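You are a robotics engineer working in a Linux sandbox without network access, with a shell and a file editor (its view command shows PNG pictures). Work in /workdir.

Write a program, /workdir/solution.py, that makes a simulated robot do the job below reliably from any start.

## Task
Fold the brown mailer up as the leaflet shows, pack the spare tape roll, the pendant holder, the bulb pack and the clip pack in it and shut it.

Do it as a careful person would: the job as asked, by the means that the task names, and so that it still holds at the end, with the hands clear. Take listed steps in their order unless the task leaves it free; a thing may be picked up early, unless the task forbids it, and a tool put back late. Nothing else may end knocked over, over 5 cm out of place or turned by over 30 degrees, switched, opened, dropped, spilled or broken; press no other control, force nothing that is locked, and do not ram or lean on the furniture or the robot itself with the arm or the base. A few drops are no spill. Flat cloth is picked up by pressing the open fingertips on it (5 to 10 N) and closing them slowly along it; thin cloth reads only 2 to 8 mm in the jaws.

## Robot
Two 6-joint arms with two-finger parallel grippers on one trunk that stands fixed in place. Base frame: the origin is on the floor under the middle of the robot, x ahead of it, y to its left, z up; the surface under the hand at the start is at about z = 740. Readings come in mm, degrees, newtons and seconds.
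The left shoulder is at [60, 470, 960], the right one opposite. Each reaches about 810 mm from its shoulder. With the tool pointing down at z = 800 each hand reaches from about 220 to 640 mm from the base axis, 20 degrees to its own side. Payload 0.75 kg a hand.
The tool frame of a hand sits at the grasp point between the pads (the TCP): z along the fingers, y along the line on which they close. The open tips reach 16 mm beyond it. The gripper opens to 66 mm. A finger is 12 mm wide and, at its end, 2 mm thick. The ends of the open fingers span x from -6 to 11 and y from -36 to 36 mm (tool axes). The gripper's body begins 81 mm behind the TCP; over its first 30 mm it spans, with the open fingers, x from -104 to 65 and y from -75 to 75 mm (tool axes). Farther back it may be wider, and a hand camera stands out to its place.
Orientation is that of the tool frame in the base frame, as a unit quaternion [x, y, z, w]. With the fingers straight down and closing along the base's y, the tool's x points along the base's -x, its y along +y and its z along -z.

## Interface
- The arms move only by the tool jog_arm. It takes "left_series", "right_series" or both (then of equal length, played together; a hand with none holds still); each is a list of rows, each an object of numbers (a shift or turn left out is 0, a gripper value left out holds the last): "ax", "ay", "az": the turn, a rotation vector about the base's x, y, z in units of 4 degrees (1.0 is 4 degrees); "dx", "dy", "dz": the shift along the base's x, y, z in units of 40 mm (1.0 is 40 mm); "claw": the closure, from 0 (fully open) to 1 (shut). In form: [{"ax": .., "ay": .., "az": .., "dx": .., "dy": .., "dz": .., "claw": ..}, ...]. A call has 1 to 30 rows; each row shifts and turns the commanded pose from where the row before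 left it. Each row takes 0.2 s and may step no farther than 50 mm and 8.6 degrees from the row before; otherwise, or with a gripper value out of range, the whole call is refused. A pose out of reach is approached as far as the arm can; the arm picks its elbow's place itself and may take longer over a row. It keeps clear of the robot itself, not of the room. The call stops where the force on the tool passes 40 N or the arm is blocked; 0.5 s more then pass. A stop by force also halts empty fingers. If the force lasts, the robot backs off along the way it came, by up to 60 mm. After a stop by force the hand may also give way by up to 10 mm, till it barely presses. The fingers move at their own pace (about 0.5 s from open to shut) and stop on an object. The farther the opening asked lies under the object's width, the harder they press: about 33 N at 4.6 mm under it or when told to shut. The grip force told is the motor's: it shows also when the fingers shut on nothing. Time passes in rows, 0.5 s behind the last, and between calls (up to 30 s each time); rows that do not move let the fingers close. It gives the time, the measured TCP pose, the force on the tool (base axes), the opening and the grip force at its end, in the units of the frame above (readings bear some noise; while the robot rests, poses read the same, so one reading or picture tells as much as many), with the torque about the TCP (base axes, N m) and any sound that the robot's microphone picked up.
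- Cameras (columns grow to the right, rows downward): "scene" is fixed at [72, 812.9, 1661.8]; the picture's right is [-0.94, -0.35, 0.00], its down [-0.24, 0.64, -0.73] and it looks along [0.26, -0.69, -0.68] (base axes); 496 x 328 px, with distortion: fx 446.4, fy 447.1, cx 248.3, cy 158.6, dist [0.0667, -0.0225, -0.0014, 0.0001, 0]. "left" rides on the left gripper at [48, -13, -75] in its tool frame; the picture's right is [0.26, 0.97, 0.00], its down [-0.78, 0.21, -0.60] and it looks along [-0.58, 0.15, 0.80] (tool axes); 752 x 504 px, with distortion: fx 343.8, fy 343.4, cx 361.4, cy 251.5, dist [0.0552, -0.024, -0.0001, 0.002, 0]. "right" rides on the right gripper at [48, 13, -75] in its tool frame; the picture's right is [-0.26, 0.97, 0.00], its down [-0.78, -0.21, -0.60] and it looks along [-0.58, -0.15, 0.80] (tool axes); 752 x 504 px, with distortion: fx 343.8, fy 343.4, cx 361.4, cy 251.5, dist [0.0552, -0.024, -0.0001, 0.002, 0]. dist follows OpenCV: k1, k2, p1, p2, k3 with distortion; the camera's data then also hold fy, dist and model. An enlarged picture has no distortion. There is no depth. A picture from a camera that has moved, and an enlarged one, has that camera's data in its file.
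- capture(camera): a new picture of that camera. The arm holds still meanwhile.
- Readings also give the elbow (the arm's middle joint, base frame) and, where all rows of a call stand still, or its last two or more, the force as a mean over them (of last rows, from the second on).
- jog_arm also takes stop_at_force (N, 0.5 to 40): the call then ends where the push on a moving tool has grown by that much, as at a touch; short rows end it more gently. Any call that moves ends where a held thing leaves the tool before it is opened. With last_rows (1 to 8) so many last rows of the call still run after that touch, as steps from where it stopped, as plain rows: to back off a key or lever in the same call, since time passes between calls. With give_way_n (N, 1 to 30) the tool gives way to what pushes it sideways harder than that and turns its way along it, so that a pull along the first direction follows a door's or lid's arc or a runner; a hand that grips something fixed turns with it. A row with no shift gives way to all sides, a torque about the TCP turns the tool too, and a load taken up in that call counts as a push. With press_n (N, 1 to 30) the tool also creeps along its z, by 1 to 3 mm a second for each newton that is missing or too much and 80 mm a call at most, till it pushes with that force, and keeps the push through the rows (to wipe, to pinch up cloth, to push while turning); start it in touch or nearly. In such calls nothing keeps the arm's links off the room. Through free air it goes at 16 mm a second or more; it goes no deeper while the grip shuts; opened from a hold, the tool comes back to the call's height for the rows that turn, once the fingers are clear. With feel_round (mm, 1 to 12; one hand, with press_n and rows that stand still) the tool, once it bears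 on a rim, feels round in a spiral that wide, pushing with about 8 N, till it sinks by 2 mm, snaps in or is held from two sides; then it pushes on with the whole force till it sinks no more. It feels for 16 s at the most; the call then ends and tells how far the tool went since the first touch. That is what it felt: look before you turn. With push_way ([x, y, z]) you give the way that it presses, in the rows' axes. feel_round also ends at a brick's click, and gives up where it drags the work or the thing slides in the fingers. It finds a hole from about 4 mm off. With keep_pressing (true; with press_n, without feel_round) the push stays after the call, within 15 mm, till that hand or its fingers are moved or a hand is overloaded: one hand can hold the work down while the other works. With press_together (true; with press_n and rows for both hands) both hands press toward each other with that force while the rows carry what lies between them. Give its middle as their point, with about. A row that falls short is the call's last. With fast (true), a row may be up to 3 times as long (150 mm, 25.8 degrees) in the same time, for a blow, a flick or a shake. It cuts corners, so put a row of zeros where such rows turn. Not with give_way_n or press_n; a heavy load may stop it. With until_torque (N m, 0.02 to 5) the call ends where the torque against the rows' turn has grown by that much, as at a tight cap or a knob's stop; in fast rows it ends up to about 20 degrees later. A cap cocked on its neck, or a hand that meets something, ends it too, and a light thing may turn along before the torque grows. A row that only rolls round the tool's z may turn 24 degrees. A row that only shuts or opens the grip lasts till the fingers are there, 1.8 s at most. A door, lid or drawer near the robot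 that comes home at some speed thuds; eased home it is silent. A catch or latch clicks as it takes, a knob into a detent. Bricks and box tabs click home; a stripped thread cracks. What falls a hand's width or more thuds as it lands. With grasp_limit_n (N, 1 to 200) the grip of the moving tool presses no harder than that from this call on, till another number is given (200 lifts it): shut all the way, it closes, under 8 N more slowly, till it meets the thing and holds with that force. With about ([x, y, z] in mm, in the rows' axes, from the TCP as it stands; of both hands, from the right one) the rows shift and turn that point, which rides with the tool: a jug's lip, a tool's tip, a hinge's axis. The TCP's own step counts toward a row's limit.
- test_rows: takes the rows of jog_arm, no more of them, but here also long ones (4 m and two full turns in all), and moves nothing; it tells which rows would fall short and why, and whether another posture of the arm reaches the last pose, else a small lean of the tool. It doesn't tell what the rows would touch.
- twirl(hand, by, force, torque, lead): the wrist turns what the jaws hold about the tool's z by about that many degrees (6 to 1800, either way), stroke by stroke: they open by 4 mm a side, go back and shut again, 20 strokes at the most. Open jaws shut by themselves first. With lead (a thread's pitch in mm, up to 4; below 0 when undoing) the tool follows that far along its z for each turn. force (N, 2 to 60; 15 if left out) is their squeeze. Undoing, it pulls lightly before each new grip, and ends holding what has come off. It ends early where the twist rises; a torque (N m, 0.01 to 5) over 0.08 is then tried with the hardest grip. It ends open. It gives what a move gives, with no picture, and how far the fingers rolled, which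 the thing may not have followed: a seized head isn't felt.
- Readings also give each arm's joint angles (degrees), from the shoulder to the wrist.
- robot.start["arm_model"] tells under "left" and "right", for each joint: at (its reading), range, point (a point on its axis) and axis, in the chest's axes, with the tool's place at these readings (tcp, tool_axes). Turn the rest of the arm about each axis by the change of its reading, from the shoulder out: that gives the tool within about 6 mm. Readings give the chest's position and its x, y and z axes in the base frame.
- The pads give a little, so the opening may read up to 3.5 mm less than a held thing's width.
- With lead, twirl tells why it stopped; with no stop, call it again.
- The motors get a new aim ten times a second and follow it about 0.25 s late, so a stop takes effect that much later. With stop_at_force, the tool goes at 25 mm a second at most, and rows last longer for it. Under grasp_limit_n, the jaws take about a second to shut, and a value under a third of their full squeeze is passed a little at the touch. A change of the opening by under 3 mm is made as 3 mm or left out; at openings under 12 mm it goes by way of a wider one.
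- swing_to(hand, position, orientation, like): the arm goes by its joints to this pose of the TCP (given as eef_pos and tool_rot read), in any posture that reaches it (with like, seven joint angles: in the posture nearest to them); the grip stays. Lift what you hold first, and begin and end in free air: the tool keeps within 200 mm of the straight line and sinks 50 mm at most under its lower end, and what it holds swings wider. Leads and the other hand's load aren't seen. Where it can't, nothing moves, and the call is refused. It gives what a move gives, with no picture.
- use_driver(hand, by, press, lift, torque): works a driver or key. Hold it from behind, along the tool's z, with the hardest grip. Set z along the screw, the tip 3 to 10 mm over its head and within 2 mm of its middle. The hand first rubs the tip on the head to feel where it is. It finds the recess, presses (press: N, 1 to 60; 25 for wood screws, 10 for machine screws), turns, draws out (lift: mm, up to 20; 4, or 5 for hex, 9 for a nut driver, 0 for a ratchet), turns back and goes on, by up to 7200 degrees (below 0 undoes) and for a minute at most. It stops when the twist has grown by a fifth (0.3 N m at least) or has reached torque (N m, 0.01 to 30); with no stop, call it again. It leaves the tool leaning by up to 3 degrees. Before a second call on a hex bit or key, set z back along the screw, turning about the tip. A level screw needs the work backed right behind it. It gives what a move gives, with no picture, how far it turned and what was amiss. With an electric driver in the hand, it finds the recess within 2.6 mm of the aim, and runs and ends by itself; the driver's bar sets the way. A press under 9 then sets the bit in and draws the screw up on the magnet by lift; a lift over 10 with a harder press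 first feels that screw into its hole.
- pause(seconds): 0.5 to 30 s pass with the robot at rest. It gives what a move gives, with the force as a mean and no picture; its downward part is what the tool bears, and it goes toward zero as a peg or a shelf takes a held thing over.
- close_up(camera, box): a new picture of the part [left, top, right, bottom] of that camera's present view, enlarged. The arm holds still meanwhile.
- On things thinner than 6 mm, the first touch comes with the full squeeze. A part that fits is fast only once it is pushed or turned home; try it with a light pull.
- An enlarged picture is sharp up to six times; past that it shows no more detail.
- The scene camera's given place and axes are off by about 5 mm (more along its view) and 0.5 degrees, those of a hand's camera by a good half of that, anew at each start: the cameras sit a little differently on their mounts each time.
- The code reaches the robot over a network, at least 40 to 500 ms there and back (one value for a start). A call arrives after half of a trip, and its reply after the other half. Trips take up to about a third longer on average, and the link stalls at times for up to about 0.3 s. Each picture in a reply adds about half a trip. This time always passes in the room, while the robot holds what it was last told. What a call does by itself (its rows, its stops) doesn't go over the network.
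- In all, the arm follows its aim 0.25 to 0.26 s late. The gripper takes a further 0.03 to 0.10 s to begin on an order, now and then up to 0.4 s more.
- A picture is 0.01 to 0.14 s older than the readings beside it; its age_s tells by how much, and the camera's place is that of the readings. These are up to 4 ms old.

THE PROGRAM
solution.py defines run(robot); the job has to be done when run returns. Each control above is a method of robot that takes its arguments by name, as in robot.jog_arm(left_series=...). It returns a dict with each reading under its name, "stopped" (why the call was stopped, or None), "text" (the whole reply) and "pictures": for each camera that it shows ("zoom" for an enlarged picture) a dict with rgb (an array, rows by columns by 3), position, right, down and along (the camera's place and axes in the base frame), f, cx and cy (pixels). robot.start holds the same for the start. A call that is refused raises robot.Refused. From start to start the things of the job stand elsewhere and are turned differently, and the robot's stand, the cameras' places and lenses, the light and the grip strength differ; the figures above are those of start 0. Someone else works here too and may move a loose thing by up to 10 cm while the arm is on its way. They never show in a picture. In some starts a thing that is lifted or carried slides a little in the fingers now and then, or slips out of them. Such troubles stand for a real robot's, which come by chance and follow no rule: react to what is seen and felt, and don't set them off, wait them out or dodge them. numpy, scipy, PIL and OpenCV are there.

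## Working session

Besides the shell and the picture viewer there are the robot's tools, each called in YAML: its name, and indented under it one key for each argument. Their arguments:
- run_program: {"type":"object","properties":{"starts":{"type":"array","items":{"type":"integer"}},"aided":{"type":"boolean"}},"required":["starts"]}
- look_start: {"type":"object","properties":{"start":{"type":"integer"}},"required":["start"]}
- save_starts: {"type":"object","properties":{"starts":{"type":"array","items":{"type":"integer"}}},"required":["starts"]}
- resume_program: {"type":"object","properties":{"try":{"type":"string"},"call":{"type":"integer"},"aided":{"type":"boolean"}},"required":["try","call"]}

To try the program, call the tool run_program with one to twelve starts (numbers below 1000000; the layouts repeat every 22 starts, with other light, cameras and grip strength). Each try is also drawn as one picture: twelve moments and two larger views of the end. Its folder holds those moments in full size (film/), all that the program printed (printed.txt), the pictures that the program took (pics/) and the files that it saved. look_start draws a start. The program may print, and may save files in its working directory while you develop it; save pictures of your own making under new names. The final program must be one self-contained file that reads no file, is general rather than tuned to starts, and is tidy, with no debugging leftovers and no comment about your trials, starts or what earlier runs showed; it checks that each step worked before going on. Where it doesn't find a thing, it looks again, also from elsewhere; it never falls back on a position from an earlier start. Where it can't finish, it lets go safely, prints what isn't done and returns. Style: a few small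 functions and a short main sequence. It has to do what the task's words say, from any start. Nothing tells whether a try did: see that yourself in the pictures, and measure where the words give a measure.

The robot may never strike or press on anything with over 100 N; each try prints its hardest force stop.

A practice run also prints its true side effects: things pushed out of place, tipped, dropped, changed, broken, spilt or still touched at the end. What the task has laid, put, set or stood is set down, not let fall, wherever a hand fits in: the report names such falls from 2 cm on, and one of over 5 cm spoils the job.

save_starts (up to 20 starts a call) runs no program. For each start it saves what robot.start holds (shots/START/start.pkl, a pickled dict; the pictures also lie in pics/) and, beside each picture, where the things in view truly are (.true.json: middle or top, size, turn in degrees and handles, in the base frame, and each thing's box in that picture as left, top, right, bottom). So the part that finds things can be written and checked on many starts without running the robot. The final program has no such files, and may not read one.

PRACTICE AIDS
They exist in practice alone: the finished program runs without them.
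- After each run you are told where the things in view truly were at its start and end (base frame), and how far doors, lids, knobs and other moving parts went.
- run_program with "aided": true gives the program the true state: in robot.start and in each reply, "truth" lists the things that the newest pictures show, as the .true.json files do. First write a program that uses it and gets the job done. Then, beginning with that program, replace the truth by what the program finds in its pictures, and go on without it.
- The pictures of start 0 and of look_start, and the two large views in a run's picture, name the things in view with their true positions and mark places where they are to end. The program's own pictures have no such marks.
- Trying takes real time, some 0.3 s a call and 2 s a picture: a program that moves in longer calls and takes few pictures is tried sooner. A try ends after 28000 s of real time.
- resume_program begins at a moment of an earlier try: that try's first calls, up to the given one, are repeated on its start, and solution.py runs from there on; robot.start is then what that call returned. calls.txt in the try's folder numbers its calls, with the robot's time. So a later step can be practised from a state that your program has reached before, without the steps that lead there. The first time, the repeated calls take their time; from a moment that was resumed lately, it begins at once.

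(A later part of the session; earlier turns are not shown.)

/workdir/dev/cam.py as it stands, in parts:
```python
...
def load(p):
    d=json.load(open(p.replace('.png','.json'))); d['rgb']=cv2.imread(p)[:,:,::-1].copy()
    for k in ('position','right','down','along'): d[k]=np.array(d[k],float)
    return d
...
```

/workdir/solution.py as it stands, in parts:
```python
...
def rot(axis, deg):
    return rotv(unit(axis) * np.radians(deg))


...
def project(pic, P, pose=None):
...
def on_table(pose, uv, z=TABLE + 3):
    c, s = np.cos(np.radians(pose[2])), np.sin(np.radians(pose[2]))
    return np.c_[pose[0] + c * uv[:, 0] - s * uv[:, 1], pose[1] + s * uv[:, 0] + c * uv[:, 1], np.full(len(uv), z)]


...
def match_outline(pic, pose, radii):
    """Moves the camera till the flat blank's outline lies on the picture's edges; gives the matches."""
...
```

resume_program:
  try: "043_start13"
  call: 366
  aided: true

```text
start 13: the program ran to its end; ended at 564 s after 25 calls; force stops 0; side effects: none; picture: runs/047_start13/film.png
truly, at the start (base frame, mm): brown mailer middle [342.0, -2.0, 741.0], turned -79.0 degrees; spare tape roll middle [335.0, 346.0, 748.0], turned 62.0 degrees; brown mailer inside top [346.0, -1.0, 743.0], turned -79.0 degrees; pendant holder middle [542.0, 233.0, 756.0], turned -69.0 degrees; bulb pack middle [413.0, -310.0, 755.0], turned -80.0 degrees; clip pack middle [509.0, -315.0, 751.0], turned -84.0 degrees; brown mailer right outer wall middle [366.0, -122.0, 741.0], turned to -0.0 degrees (shut 90.0, open 0.0); brown mailer right front ear middle [282.0, -131.0, 741.0], turned to -0.0 degrees (shut 90.0, open 0.0); brown mailer right wall top middle [372.0, -154.0, 741.0], turned to 0.0 degrees (shut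 90.0, open 0.0); brown mailer right inner wall middle [378.0, -185.0, 741.0], turned to 0.0 degrees (shut 90.0, open 0.0); brown mailer right back ear middle [447.0, -98.0, 741.0], turned to 0.0 degrees (shut 90.0, open 0.0); brown mailer front wall middle [259.0, -18.0, 741.0], turned to 0.0 degrees (shut 90.0, open 0.0); brown mailer back wall middle [427.0, 14.0, 741.0], turned to -0.0 degrees (shut 90.0, open 0.0); brown mailer right lid wing middle [529.0, -71.0, 741.0], turned to 0.0 degrees (shut 90.0, open 0.0); brown mailer left front ear middle [238.0, 95.0, 741.0], turned to -0.0 degrees (shut 90.0, open 0.0); brown mailer left outer wall middle [319.0, 118.0, 741.0], turned to -0.0 degrees (shut 90.0, open 0.0)
truly, at the end (base frame, mm): brown mailer middle [390.0, -7.0, 741.0], turned -88.0 degrees; spare tape roll middle [334.0, 346.0, 748.0], turned 62.0 degrees; brown mailer inside top [394.0, -7.0, 743.0], turned -88.0 degrees; pendant holder middle [542.0, 233.0, 756.0], turned -69.0 degrees; bulb pack middle [411.0, -319.0, 755.0], turned -78.0 degrees; clip pack middle [509.0, -315.0, 751.0], turned -84.0 degrees; brown mailer right inner wall middle [397.0, -194.0, 742.0], turned to 0.2 degrees (shut 90.0, open 0.0); brown mailer right lid wing middle [465.0, -108.0, 855.0], turned to -0.3 degrees (shut 90.0, open 0.0); brown mailer right wall top middle [396.0, -162.0, 742.0], turned to -0.2 degrees (shut 90.0, open 0.0); brown mailer left lid wing middle [457.0, 98.0, 855.0], turned to 0.3 degrees (shut 90.0, open 0.0); brown mailer left inner wall middle [387.0, 96.0, 804.0], turned to 64.2 degrees (shut 90.0, open 0.0); brown mailer right outer wall middle [395.0, -130.0, 742.0], turned to 0.1 degrees (shut 90.0, open 0.0); brown mailer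 left outer wall middle [386.0, 105.0, 764.0], turned to 50.3 degrees (shut 90.0, open 0.0); brown mailer right back ear middle [430.0, -102.0, 772.0], turned to 76.2 degrees (shut 90.0, open 0.0); brown mailer left front ear middle [352.0, 83.0, 772.0], turned to 85.6 degrees (shut 90.0, open 0.0); brown mailer left back ear middle [422.0, 88.0, 772.0], turned to 80.9 degrees (shut 90.0, open 0.0)
truly, parts that move: brown mailer right outer wall turns from 90 (shut) to 0 (open) degrees: -0 at the start, -0 to 0.1 on the way, 0.1 at the end; brown mailer right front ear turns from 90 (shut) to 0 (open) degrees: -0 at the start, -0 to 81.4 on the way, 81.3 at the end; brown mailer right wall top turns from 90 (shut) to 0 (open) degrees: 0 at the start, -0.2 to 0 on the way, -0.2 at the end; brown mailer right inner wall turns from 90 (shut) to 0 (open) degrees: 0 at the start, 0 to 0.2 on the way, 0.2 at the end; brown mailer right back ear turns from 90 (shut) to 0 (open) degrees: 0 at the start, 0 to 76.3 on the way, 76.2 at the end; brown mailer front wall turns from 90 (shut) to 0 (open) degrees: 0 at the start, 0 to 83.3 on the way, 83.3 at the end; brown mailer back wall turns from 90 (shut) to 0 (open) degrees: -0 at the start, -0 to 83.1 on the way, 83.1 at the end; brown mailer right lid wing turns from 90 (shut) to 0 (open) degrees: 0 at the start, -0.3 to 0 on the way, -0.3 at the end
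369 l 56.6 [-4,65,85] [-1,105,45] F[-3,6,2] M[390, -6, 741] y2 t0 back=80 bearL=102 bearR=76 fearL=105 fearR=81 front=82 innerL=19 outerL=92 topL=30
371 l 35.3 [-1,59,45] [1,94,39] F[-2,4,7] M[390, -6, 741] y2 t0 back=82 bearL=94 bearR=76 fearL=92 fearR=81 front=83 innerL=49 outerL=90 topL=78
374 l 8.4 [-4,83,20] [-4,92,20] F[5,-9,-6] M[390, -7, 741] y2 t0 back=83 bearL=90 bearR=76 fearL=90 fearR=81 front=83 innerL=111 outerL=90 topL=69
376 l 8.9 [-4,83,20] [-4,92,20] F[4,-10,-8] M[390, -7, 741] y2 t0 back=83 bearL=90 bearR=76 fearL=90 fearR=81 front=83 innerL=111 outerL=90 topL=69
378 l 9.3 [-9,84,15] [-9,93,15] F[4,-7,7] M[390, -7, 741] y2 t0 back=83 bearL=90 bearR=76 fearL=90 fearR=81 front=83 innerL=110 outerL=90 topL=70
380 l 9.5 [-10,84,11] [-10,93,11] F[3,-8,10] M[390, -7, 741] y2 t0 back=83 bearL=90 bearR=76 fearL=90 fearR=81 front=83 innerL=110 outerL=90 topL=70
382 l 9.3 [-10,83,6] [-10,93,6] F[-2,2,9] M[390, -7, 741] y2 t0 back=83 bearL=90 bearR=76 fearL=90 fearR=81 front=83 innerL=109 outerL=90 topL=71
390 sync [390.3  -7.3   2.1] 0 bearR=76 fearL=86 fearR=81 innerL=64 outerL=50 topL=42
CK sideL 390
```

```bash
cd /workdir && python3 - <<'EOF'
import pickle
for n,k,a,o in pickle.load(open('/workdir/runs/047_start13/log.pkl','rb')):
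    if n in(374,382):
        for t in o['truth']:
            if 'left' in t['name'] or 'wall' in t['name']: print(n,t['name'][13:],t.get('now'),t['centre'],t.get('size'),t.get('pivot'))
EOF
ls runs/047*/pics | grep png | tr '\n' ' '; python3 - <<'EOF'
import cv2,glob
f=sorted(glob.glob('/workdir/runs/047*/pics/*_left.png'))
im=cv2.imread(f[-2]); print(f[-2]); im=cv2.convertScaleAbs(im,alpha=1.8); cv2.imwrite('/workdir/v/a.png',cv2.resize(im,None,fx=1.5,fy=1.5,interpolation=cv2.INTER_CUBIC))
EOF
```

```text
374 left inner wall 111.1 [387.0, 80.0, 773.0] None [387.0, 80.0, 802.0]
374 left outer wall 90.0 [387.0, 86.0, 771.0] None [387.0, 86.0, 741.0]
374 left wall top 68.9 [387.0, 83.0, 801.0] None [387.0, 86.0, 800.0]
374 left front ear 89.5 [352.0, 82.0, 772.0] None [327.0, 81.0, 771.0]
374 left back ear 89.5 [422.0, 84.0, 772.0] None [447.0, 85.0, 771.0]
374 front wall 83.3 [331.0, -9.0, 770.0] None [334.0, -9.0, 741.0]
374 back wall 83.0 [450.0, -5.0, 770.0] None [447.0, -5.0, 741.0]
374 right outer wall 0.1 [395.0, -130.0, 742.0] None [394.0, -100.0, 741.0]
382 left outer wall 89.9 [387.0, 86.0, 771.0] None [387.0, 86.0, 741.0]
382 left inner wall 109.4 [387.0, 80.0, 773.0] None [387.0, 80.0, 802.0]
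382 left front ear 89.5 [352.0, 82.0, 772.0] None [327.0, 81.0, 771.0]
382 left wall top 70.7 [387.0, 83.0, 801.0] None [387.0, 86.0, 800.0]
382 left back ear 89.5 [422.0, 85.0, 772.0] None [447.0, 85.0, 771.0]
382 front wall 83.3 [330.0, -9.0, 770.0] None [334.0, -9.0, 741.0]
382 back wall 83.0 [450.0, -5.0, 770.0] None [447.0, -5.0, 741.0]
382 right outer wall 0.1 [395.0, -129.0, 742.0] None [394.0, -100.0, 741.0]
418_zoom.png 420_left.png 421_zoom.png 423_left.png 426_left.png 428_left.png 430_left.png 432_left.png 434_left.png 441_scene.png 442_left.png 443_right.png 444_zoom.png /workdir/runs/047_start13/pics/434_left.png
```

View /workdir/v/a.png

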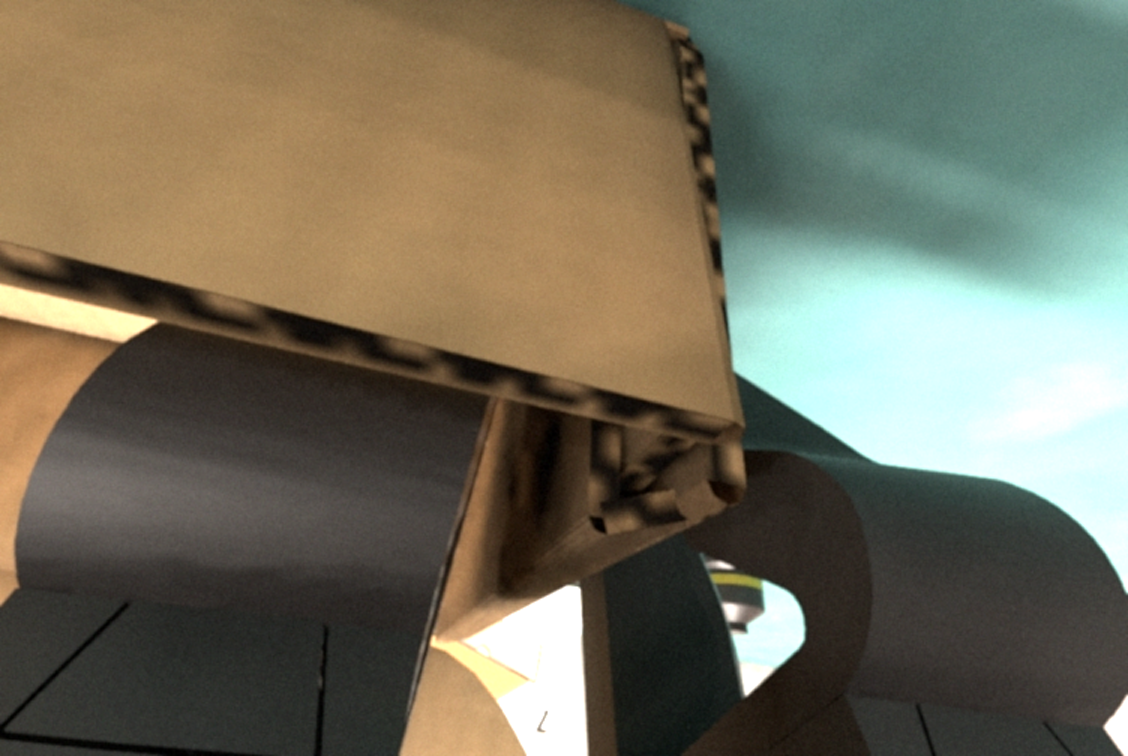

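```bash
cd /workdir && cat > dev/rect.py <<'EOF'
import runpy,numpy as np,cv2,glob,json,pickle
G=runpy.run_path('/workdir/solution.py'); globals().update(G)
def load(f):
    d=json.load(open(f[:-4]+'.json')); d['rgb']=cv2.imread(f)[...,::-1].copy()
    d['p']=np.array(d['position']); d['R']=np.column_stack([d['right'],d['down'],d['along']]); return d
if __name__=='__main__':
    pose=np.array([342,-2,11.]); out=[]
    for f in sorted(glob.glob('/workdir/runs/009_start13/pics/*_left.png')):
        pic=load(f); m=match_outline(pic,pose,(50,40,30,20,12,8,5,3,3))
        if not m: continue
        c=rot(Z,-11)@(m['cam'][0]-[342,-2,740]); print(f[-12:],np.round(c))
        row=[]
        for v0 in(78,207):
            u,v=np.meshgrid(np.arange(10,50,.125),np.arange(v0,v0+18,.125))
            q=project(pic,on_table(pose,np.c_[u.ravel(),v.ravel()]),m['cam']).reshape(*u.shape,2).astype(np.float32)
            im=cv2.remap(pic['rgb'][...,::-1],q[...,0],q[...,1],cv2.INTER_CUBIC)
            for vv in((85,89.5) if v0<100 else (215.4,218.4)): im[int((vv-v0)*8),::6]=(0,0,255)
            for uu in((18,41.5) if v0<100 else (17.5,39.5)): im[::6,int((uu-10)*8)]=(0,0,255)
            row.append(im)
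        out.append(np.vstack(row))
    cv2.imwrite('/workdir/v/a.png',np.vstack([np.hstack(out[:4]),np.hstack(out[-4:])]))
EOF
python3 dev/rect.py
```

```text
(no output)
```

View /workdir/v/a.png

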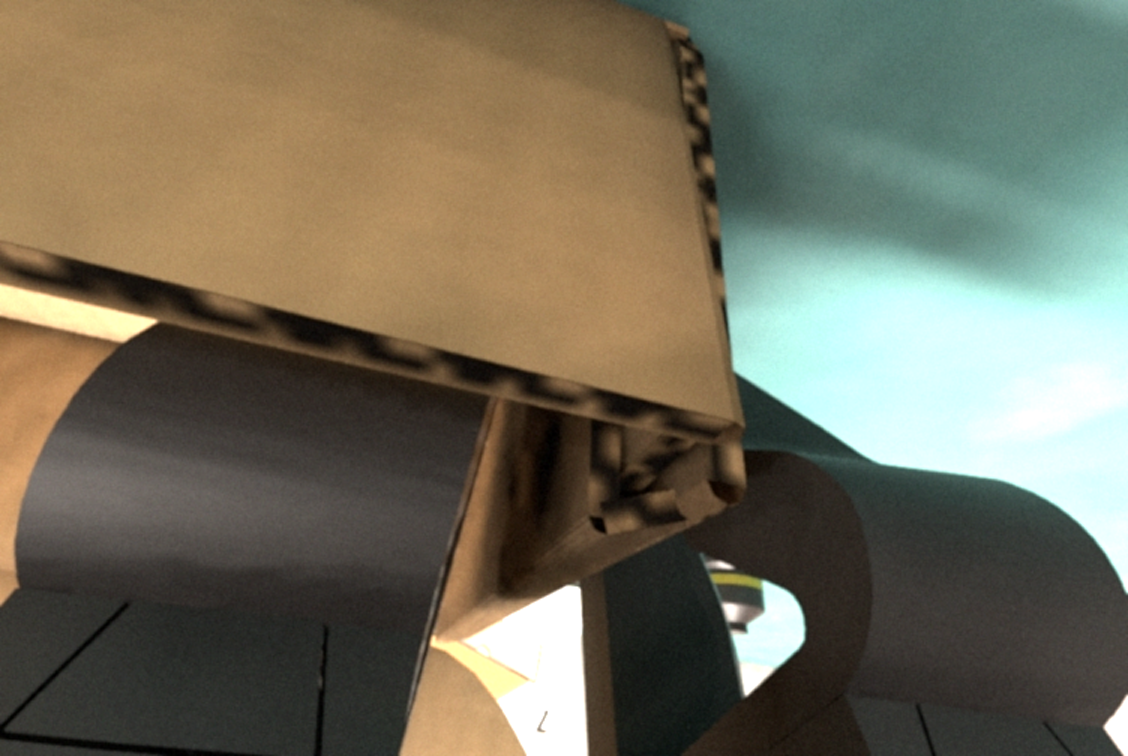

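```bash
cd /workdir; ls dev; wc -l dev/*.py
```

```text
arm.py
base.py
cal.py
calib.py
cam.py
clear.py
devtools.py
errfit.py
exp1.py
exp10.py
exp11.py
exp12.py
exp13.py
exp14.py
exp15.py
exp16.py
exp17.py
exp2.py
exp3.py
exp4.py
exp5.py
exp6.py
exp7.py
exp8.py
exp9.py
fake.py
fric.py
geo0.py
lg.py
m.py
mk.sh
model.py
mont.py
off.py
q1.py
q2.py
q3.py
rect.py
steps.py
stiff.py
stiff2.py
tipfit.py
  208 dev/arm.py
  112 dev/base.py
  114 dev/cal.py
   84 dev/calib.py
   13 dev/cam.py
   21 dev/clear.py
   70 dev/devtools.py
   34 dev/errfit.py
   31 dev/exp1.py
   10 dev/exp10.py
   10 dev/exp11.py
   38 dev/exp12.py
   18 dev/exp13.py
    9 dev/exp14.py
    7 dev/exp15.py
    9 dev/exp16.py
    6 dev/exp17.py
   14 dev/exp2.py
   18 dev/exp3.py
   20 dev/exp4.py
   24 dev/exp5.py
   34 dev/exp6.py
   33 dev/exp7.py
    8 dev/exp8.py
   41 dev/exp9.py
   67 dev/fake.py
   26 dev/fric.py
   14 dev/geo0.py
    6 dev/lg.py
    7 dev/m.py
   25 dev/model.py
   12 dev/mont.py
    5 dev/off.py
   18 dev/q1.py
   11 dev/q2.py
   10 dev/q3.py
   21 dev/rect.py
  271 dev/steps.py
   28 dev/stiff.py
   39 dev/stiff2.py
   21 dev/tipfit.py
 1567 total
```

```bash
cd /workdir; cat dev/base.py dev/arm.py dev/model.py
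```

```text
import re
import numpy as np, cv2, json, pickle
from scipy.spatial.transform import Rotation as Rot
from scipy.optimize import least_squares
from scipy.ndimage import map_coordinates, gaussian_filter

X, Y, Z = np.eye(3)
TABLE = 740.0
TIP = np.array([2.9, 0, 16])                  # the middle of the fingertips in the tool frame
JOINTS = [0, 1, 3, 4, 5, 6]                   # the six joints that move, among the seven read
FRICTION = np.array([.18, 1.05, .5, .22, .3, .3])   # dead band of each joint, degrees
STIFFNESS = np.array([43, 265, 227, 10.4, 37, 10.4])  # of each joint, N m a radian


def unit(v):
    v = np.asarray(v, float)
    return v / np.linalg.norm(v)


def rotv(v):
    return Rot.from_rotvec(v).as_matrix()


def logr(R):
    return Rot.from_matrix(R).as_rotvec()


def rot(axis, deg):
    return rotv(unit(axis) * np.radians(deg))


def frame(z, x):
    z = unit(z)
    x = unit(np.asarray(x, float) - np.dot(x, z) * z)
    return np.column_stack([x, np.cross(z, x), z])


def aim(az, tilt, roll=0):
    """Tool pointing down, leaning by tilt towards azimuth az; at roll 0 its camera is underneath."""
    return rot(Z, az) @ rot(Y, -tilt) @ np.diag([-1., 1, -1]) @ rot(Z, roll)


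class Chain:
    """Kinematics of one arm; err holds joint offsets, a base shift and two link stretches."""

    def __init__(self, model, chest, err=np.zeros(11)):
        self.at = np.array(model['at'])[JOINTS] - err[:6]
        self.range = np.array(model['range'])[JOINTS]
        pts = np.vstack([np.array(model['point'])[JOINTS], model['tcp']]) + chest + err[6:9]
        pts[2:] += err[9] * unit(pts[2] - pts[1])
        pts[4:] += err[10] * unit(pts[4] - pts[2])
        self.points, self.tcp = pts[:6], pts[6]
        self.axes = np.array([unit(model['axis'][i]) for i in JOINTS])
        u, _, v = np.linalg.svd(np.array(model['tool_axes']).T)
        self.R = u @ v

    def fk(self, q):
        R, t, pts, axes = np.eye(3), np.zeros(3), [], []
        for p, a, Ri in zip(self.points, self.axes, rotv(self.axes * np.radians(q - self.at)[:, None])):
            pts.append(R @ p + t)
            axes.append(R @ a)
            t = t + R @ (p - Ri @ p)
            R = R @ Ri
        return R @ self.tcp + t, R @ self.R, np.array(pts), np.array(axes)

    def jac(self, q):
        p, R, pts, axes = self.fk(q)
        return p, R, np.vstack([np.cross(axes, p - pts).T, axes.T])

    def ik(self, p, R, q, steps=40):
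        W = np.r_[1, 1, 1, 200, 200, 200]
        for _ in range(steps):
            p0, R0, J = self.jac(q)
            e = np.r_[p - p0, logr(R @ R0.T)] * W
            if np.linalg.norm(e) < 0.03:
                break
            J = J * W[:, None]
            d = np.linalg.solve(J.T @ J + 25 * np.eye(6), J.T @ e)
            d *= min(1, 0.35 / np.abs(d).max())
            q = np.clip(q + np.degrees(d), self.range[:, 0] + 2, self.range[:, 1] - 2)
        return q, np.linalg.norm(e)

    def posture(self, p, R, flip=False):
        """Joint values for a pose, worked out afresh: elbow up, wrist bent down (or, with flip, over)."""
        pts, q = self.points, self.at.copy()
        wrist = p - R[:, 2] * np.linalg.norm(self.tcp - pts[4]) - pts[1]
        old = pts[4] - pts[1]
        q[0] += np.degrees(np.arctan2(wrist[1], wrist[0]) - np.arctan2(old[1], old[0])) * self.axes[0][2]
        a, b = np.linalg.norm(pts[2] - pts[1]), np.linalg.norm(pts[4] - pts[2])
        angles = []
        for w in (wrist, old):
            c = np.clip(np.linalg.norm(w), 60, a + b - 1)
            angles.append((np.arctan2(w[2], np.hypot(*w[:2])) + np.arccos((a * a + c * c - b * b) / (2 * a * c)),
                           np.arccos((a * a + b * b - c * c) / (2 * a * b))))
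        q[1:3] -= np.degrees(np.subtract(*angles))
        q[3:] = 0
        _, R0, _, axes = self.fk(q)
        B = frame(axes[3], np.cross(axes[4], axes[3]))
        w = Rot.from_matrix(B.T @ R @ R0.T @ B).as_euler('ZYZ', degrees=True)
        if flip:
            w = np.array([w[0] + 180, -w[1], w[2] + 180])
        q[3:] = (w * [1, 1, np.sign(axes[3] @ axes[5])] + 180) % 360 - 180
        return q

    def sag(self, q):
        """How far the weight of the arm pulls each joint off its command, degrees."""
        p, R, pts, axes = self.fk(q)
        masses = [(0.8, (pts[1] + pts[2]) / 2), (0.55, (pts[2] + pts[3]) / 2), (0.4, (pts[3] + pts[4]) / 2),
                  (0.1, pts[4]), (0.7, p - R[:, 2] * 115)]
        moment = [sum(m * 9.81e-3 * (c - pts[j]) for m, c in masses[max(j - 1, 0):]) for j in range(6)]
        load = np.sum(np.cross(moment, -Z) * axes, 1)
        return np.array([0, .18, .12, .6, .4, 0]) * load


class Failed(Exception):
    """A step that could not be done."""


class Arm:
    """One arm, moved in true (calibrated) coordinates; poses are those of the fingertips' middle."""

    def __init__(self, name, start):
        self.name, self.side = name, 1 if name == 'left' else -1
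        self.model, self.chest = start['arm_model'][name], np.array(start['chest position'])
        self.nominal = self.true = Chain(self.model, self.chest)
        self.mount = np.zeros(6)
        self.width = 66.0
        self.push, self.pusher = np.zeros(3), np.zeros(3)
        self.read(start)
        self.cmd, self.goal, self.lean = np.r_[self.q, 66], self.q.copy(), np.zeros(6)

    def read(self, reply):
        get = lambda key: np.array(reply[f'{self.name}_{key}'], float)
        self.read_p, self.read_R = get('eef_pos'), Rot.from_quat(get('tool_rot')).as_matrix()
        q = get('joint angles')[JOINTS]
        p, R, J = self.nominal.jac(q)
        J = J[:3] * np.radians(1)
        self.q = q + np.linalg.solve(J.T @ J + 9 * np.eye(6), J.T @ (self.read_p - p))
        self.opening, self.force = float(get('opening')), get('force')

    def halt(self):
        self.goal, self.cmd, self.push = self.q.copy(), np.r_[self.q - self.true.sag(self.q), self.width], np.zeros(3)

    def pose(self, q=None):
        p, R = self.true.fk(self.q if q is None else q)[:2]
        return p + R @ TIP, R

    def solve(self, p, R, q=None):
        q, miss = self.true.ik(p - R @ TIP, R, self.goal if q is None else q)
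        if miss > 1.5:
            raise Failed(f'the {self.name} hand cannot reach {np.round(p)} {np.round(q)}')
        return q

    def line(self, poses, speed, turn):
        """Joints, force and opening for rows of 0.2 s along straight lines through poses (p, R[, force[, opening]])."""
        (p0, R0), rest, q = self.pose(self.goal), np.r_[self.push, self.width], self.goal
        out = [np.r_[q, rest]]
        for p, R, *more in poses:
            w, new = logr(R @ R0.T), np.r_[(*more, rest[len(np.r_[(*more, [])]):])]
            n = max(1, int(np.ceil(max(np.linalg.norm(p - p0) / speed, np.degrees(np.linalg.norm(w)) / turn) * 5)))
            for t in np.arange(1, n + 1) / n:
                q = self.solve(p0 + (p - p0) * t, rotv(w * t) @ R0, q)
                out.append(np.r_[q, rest + (new - rest) * t])
            p0, R0, rest = p, R, new
        return np.array(out)

    def commands(self, path, relax):
        """Commands that lead each joint by its friction, sag and load, and at last rest in the dead band."""
        out = []
        for point in path:
            q, self.push, self.width = point[:6], point[6:9], point[9]
            step, self.goal = q - self.goal, q
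            self.lean = np.where(np.abs(step) > 0.02, np.sign(step), self.lean)
            out.append(np.r_[q + FRICTION * self.lean - self.true.sag(q) + self.strain(q), self.width])
        if relax:
            out += [out[-1], out[-1] - np.r_[FRICTION * self.lean, 0]]
            self.lean = np.zeros(6)
        return out

    def strain(self, q):
        """How far the commands must lead for the fingertips to exert the force self.push."""
        p, R, J = self.true.jac(q)
        return np.degrees(J.T @ np.r_[self.push, np.cross(R @ (TIP + self.pusher), self.push)] / 1000 / STIFFNESS)

    def row(self, cmd):
        (p0, R0), (p1, R1) = self.nominal.fk(self.cmd[:6])[:2], self.nominal.fk(cmd[:6])[:2]
        values = np.r_[(p1 - p0) / 40, np.degrees(logr(R1 @ R0.T)) / 4, np.clip(1 - cmd[6] / 66, 0, 1)]
        self.cmd = cmd
        return dict(zip(('dx', 'dy', 'dz', 'ax', 'ay', 'az', 'claw'), map(float, values)))

    def step_size(self, a, b):
        (p0, R0), (p1, R1) = self.nominal.fk(a[:6])[:2], self.nominal.fk(b[:6])[:2]
        return max(np.linalg.norm(p1 - p0) / 48, np.degrees(np.linalg.norm(logr(R1 @ R0.T))) / 8.3)


class Rig:
    """Both arms and the cameras."""

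    def __init__(self, robot):
        self.robot = robot
        self.left, self.right = Arm('left', robot.start), Arm('right', robot.start)
        self.arms = (self.left, self.right)
        self.scene = np.zeros(6)

    def call(self, tool, **args):
        reply = getattr(self.robot, tool)(**args)
        if 'left_eef_pos' in reply:
            for arm in self.arms:
                arm.read(reply)
        return reply

    def swing(self, arm, p, R, flip=False):
        """A joint move through free air."""
        q = arm.solve(p, R, arm.nominal.posture(p - R @ TIP, R, flip))
        self.command(arm, q + FRICTION * np.sign(q - arm.q) - arm.true.sag(q))
        arm.goal, arm.lean, arm.push = q, np.zeros(6), np.zeros(3)

    def command(self, arm, joints):
        """Sets the arm's command outright."""
        p, R = arm.nominal.fk(joints)[:2]
        try:
            reply = self.call('swing_to', hand=arm.name, position=p.tolist(), like=np.insert(joints, 2, 0).tolist(),
                              orientation=Rot.from_matrix(R).as_quat().tolist())
        except self.robot.Refused as why:
            raise Failed(f'no way for the {arm.name} arm to {np.round(p)}: {why}')
        arm.cmd = np.r_[joints, arm.cmd[6]]
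        if reply['stopped']:
            arm.halt()
            raise Failed(f'the {arm.name} arm was stopped: {reply["stopped"]}')

    def play(self, cmds, **options):
        """Sends joint commands, one list an arm, as rows. Card slipping from between the fingers is no reason to stop."""
        todo = [{arm: c[min(k, len(c) - 1)] for arm, c in cmds.items()} for k in range(max(map(len, cmds.values())))]
        while todo:
            rows, done = {arm: [] for arm in cmds}, []
            for k, aims in enumerate(todo):
                parts = int(max(arm.step_size(arm.cmd, c) for arm, c in aims.items()) * 1.05) + 1
                if len(done) + parts > 30:
                    break
                done += [k + 1] * parts
                for arm, c in aims.items():
                    rows[arm] += [arm.row(q) for q in np.linspace(arm.cmd, c, parts + 1)[1:]]
            reply = self.call('jog_arm', **{arm.name + '_series': r for arm, r in rows.items()}, **options)
            why = reply['stopped'] or ('out of reach' if 'out of reach' in reply['text'] else '')
            if 'left the tool' in why:
                done = done[:int(re.search(r'row (\d+)', why)[1])]
                for arm, c in todo[done[-1] - 1].items():
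                    self.command(arm, c[:6])
            elif why:
                for arm in cmds:
                    arm.halt()
                raise Failed(f'a move was stopped: {why}')
            todo = todo[done[-1]:]

    def move(self, paths, speed=120, turn=35, relax=True, **options):
        """Moves the fingertips along lists of poses, {arm: [(p, R), ...]}, the arms keeping in step."""
        lines = {arm: arm.line(poses, speed, turn) for arm, poses in paths.items()}
        n = max(len(q) for q in lines.values())
        for arm, q in lines.items():
            at = np.linspace(0, len(q) - 1, n)[1:]
            lines[arm] = np.column_stack([np.interp(at, np.arange(len(q)), c) for c in q.T])
        return self.play({arm: arm.commands(q, relax) for arm, q in lines.items()}, **options)

    def settle(self, *arms, tol=1.0, tries=4):
        """Works off what friction has left of a move through free air."""
        lead = {(arm, way): 0.8 * FRICTION for arm in arms for way in (1, -1)}
        for _ in range(tries):
            cmds, ways = {}, {}
            for arm in arms:
                (p, R), (pg, Rg) = arm.pose(), arm.pose(arm.goal)
                if np.linalg.norm(p - pg) > tol or np.linalg.norm(logr(R @ Rg.T)) > 0.012:
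                    ways[arm] = np.sign(arm.goal - arm.q) * (np.abs(arm.goal - arm.q) > 0.05)
                    rest = arm.goal - arm.true.sag(arm.goal)
                    push = rest + ways[arm] * np.where(ways[arm] > 0, lead[arm, 1], lead[arm, -1])
                    cmds[arm] = [np.r_[c, arm.width] for c in (push, push, rest)]
            if not cmds:
                break
            self.play(cmds)
            for (arm, way), value in lead.items():
                value += 0.8 * way * (arm.goal - arm.q) * (ways.get(arm, 0) == way)

    def grip(self, arms, opening, limit=200):
        for arm in arms:
            arm.width = opening
        self.play({arm: [np.r_[arm.cmd[:6], opening]] for arm in arms}, grasp_limit_n=limit)

    def picture(self, camera, box=None):
        """A picture with its camera put where it truly is."""
        reply = self.call('capture', camera=camera) if box is None else self.call('close_up', camera=camera, box=box)
        pic = dict(reply['pictures'][camera if box is None else 'zoom'])
        return self.place(pic, camera)

    def place(self, pic, camera):
        axes = np.column_stack([pic['right'], pic['down'], pic['along']])
        if camera == 'scene':
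            pic['p'], pic['R'] = pic['position'] + self.scene[:3], rotv(self.scene[3:] / 300) @ axes
        else:
            arm = getattr(self, camera)
            pic['q'], pic['on_tool'] = arm.q.copy(), (arm.read_R.T @ (pic['position'] - arm.read_p), arm.read_R.T @ axes)
            pic['p'], pic['R'] = hand_camera(arm.true, arm.mount, pic)
        pic['camera'] = camera
        return pic


def hand_camera(chain, mount, pic):
    p, R = chain.fk(pic['q'])[:2]
    return p + R @ (pic['on_tool'][0] + mount[:3]), R @ rotv(mount[3:] / 300) @ pic['on_tool'][1]


def project(pic, P, pose=None):
    p, R = pose or (pic['p'], pic['R'])
    c = (np.asarray(P, float) - p) @ R
    z = np.maximum(c[..., 2], 1e-3)
    x, y = np.clip(c[..., 0] / z, -1.6, 1.6), np.clip(c[..., 1] / z, -1.6, 1.6)
    k = pic.get('dist')
    if k is not None:
        r2 = x * x + y * y
        g = 1 + k[0] * r2 + k[1] * r2 * r2
        x, y = x * g + 2 * k[2] * x * y + k[3] * (r2 + 2 * x * x), y * g + k[2] * (r2 + 2 * y * y) + 2 * k[3] * x * y
    return np.stack([pic['f'] * x + pic['cx'], pic.get('fy', pic['f']) * y + pic['cy']], -1)
TABLE=740.0
def mirror(pts): return [(u,-v) for u,v in pts[::-1]]
def both(pts): return pts+mirror(pts)
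def blank_panels():
    """name -> (parent, hinge point, outward direction, outline) in the flat blank's frame"""
    notch=[(-114.5+10.5*np.sin(a),10.5*np.cos(a)) for a in np.linspace(0,np.pi/2,4)[:-1]]
    corner=[(254+22*np.sin(a),56+22*np.cos(a)) for a in np.linspace(0,np.pi/2,5)]
    P={'base':(None,(0,0),(1,0),both([(-56.5,93.4),(56.5,93.4)])),
       'front':('base',(-56.5,0),(-1,0),both(notch[::-1]+[(-114.5,91),(-56.5,91)])+[(-104,0)]),
       'back':('base',(56.5,0),(1,0),both([(56.5,91),(114.5,91)])),
       'lid':('back',(114.5,0),(1,0),both([(114.5,83.3),(225.5,83.3)])),
       'tuck':('lid',(224.2,0),(1,0),both([(224.2,78)]+corner))}
    ear=[(59.7,90),(59.7,138.5),(63.5,142.3),(97.3,142.3),(111,117.5),(112.7,90)]
    wing=[(117.5,82.1),(119,90),(122.5,98),(128,105.5),(135,113),(148,123),(163,132),(201.5,132),(218.5,82.1)]
    for s,n in ((1,'L'),(-1,'R')):
        side=(lambda p:p) if s>0 else mirror
        P['outer'+n]=('base',(0,93.4*s),(0,s),side([(-56.5,93.4),(-58,101),(-58,152.7),(58,152.7),(58,101),(56.5,93.4)]))
        P['top'+n]=('outer'+n,(0,151.4*s),(0,s),side([(-54,151.4),(-54,158.4),(54,158.4),(54,151.4)]))
        tab=[(17.5,215.4),(19.5,218.4),(37.5,218.4),(39.5,215.4)]
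        P['inner'+n]=('top'+n,(0,158.4*s),(0,s),side([(-54,158.4),(-51,215.4)]+[(-u,v) for u,v in tab[::-1]]+tab+[(51,215.4),(54,158.4)]))
        P['bear'+n]=('back',(0,90*s),(0,s),side(ear))
        P['fear'+n]=('front',(0,90*s),(0,s),side([(-u,v) for u,v in ear[::-1]]))
        P['wing'+n]=('lid',(0,82.1*s),(0,s),side(wing))
    return P
PANELS=blank_panels()
```

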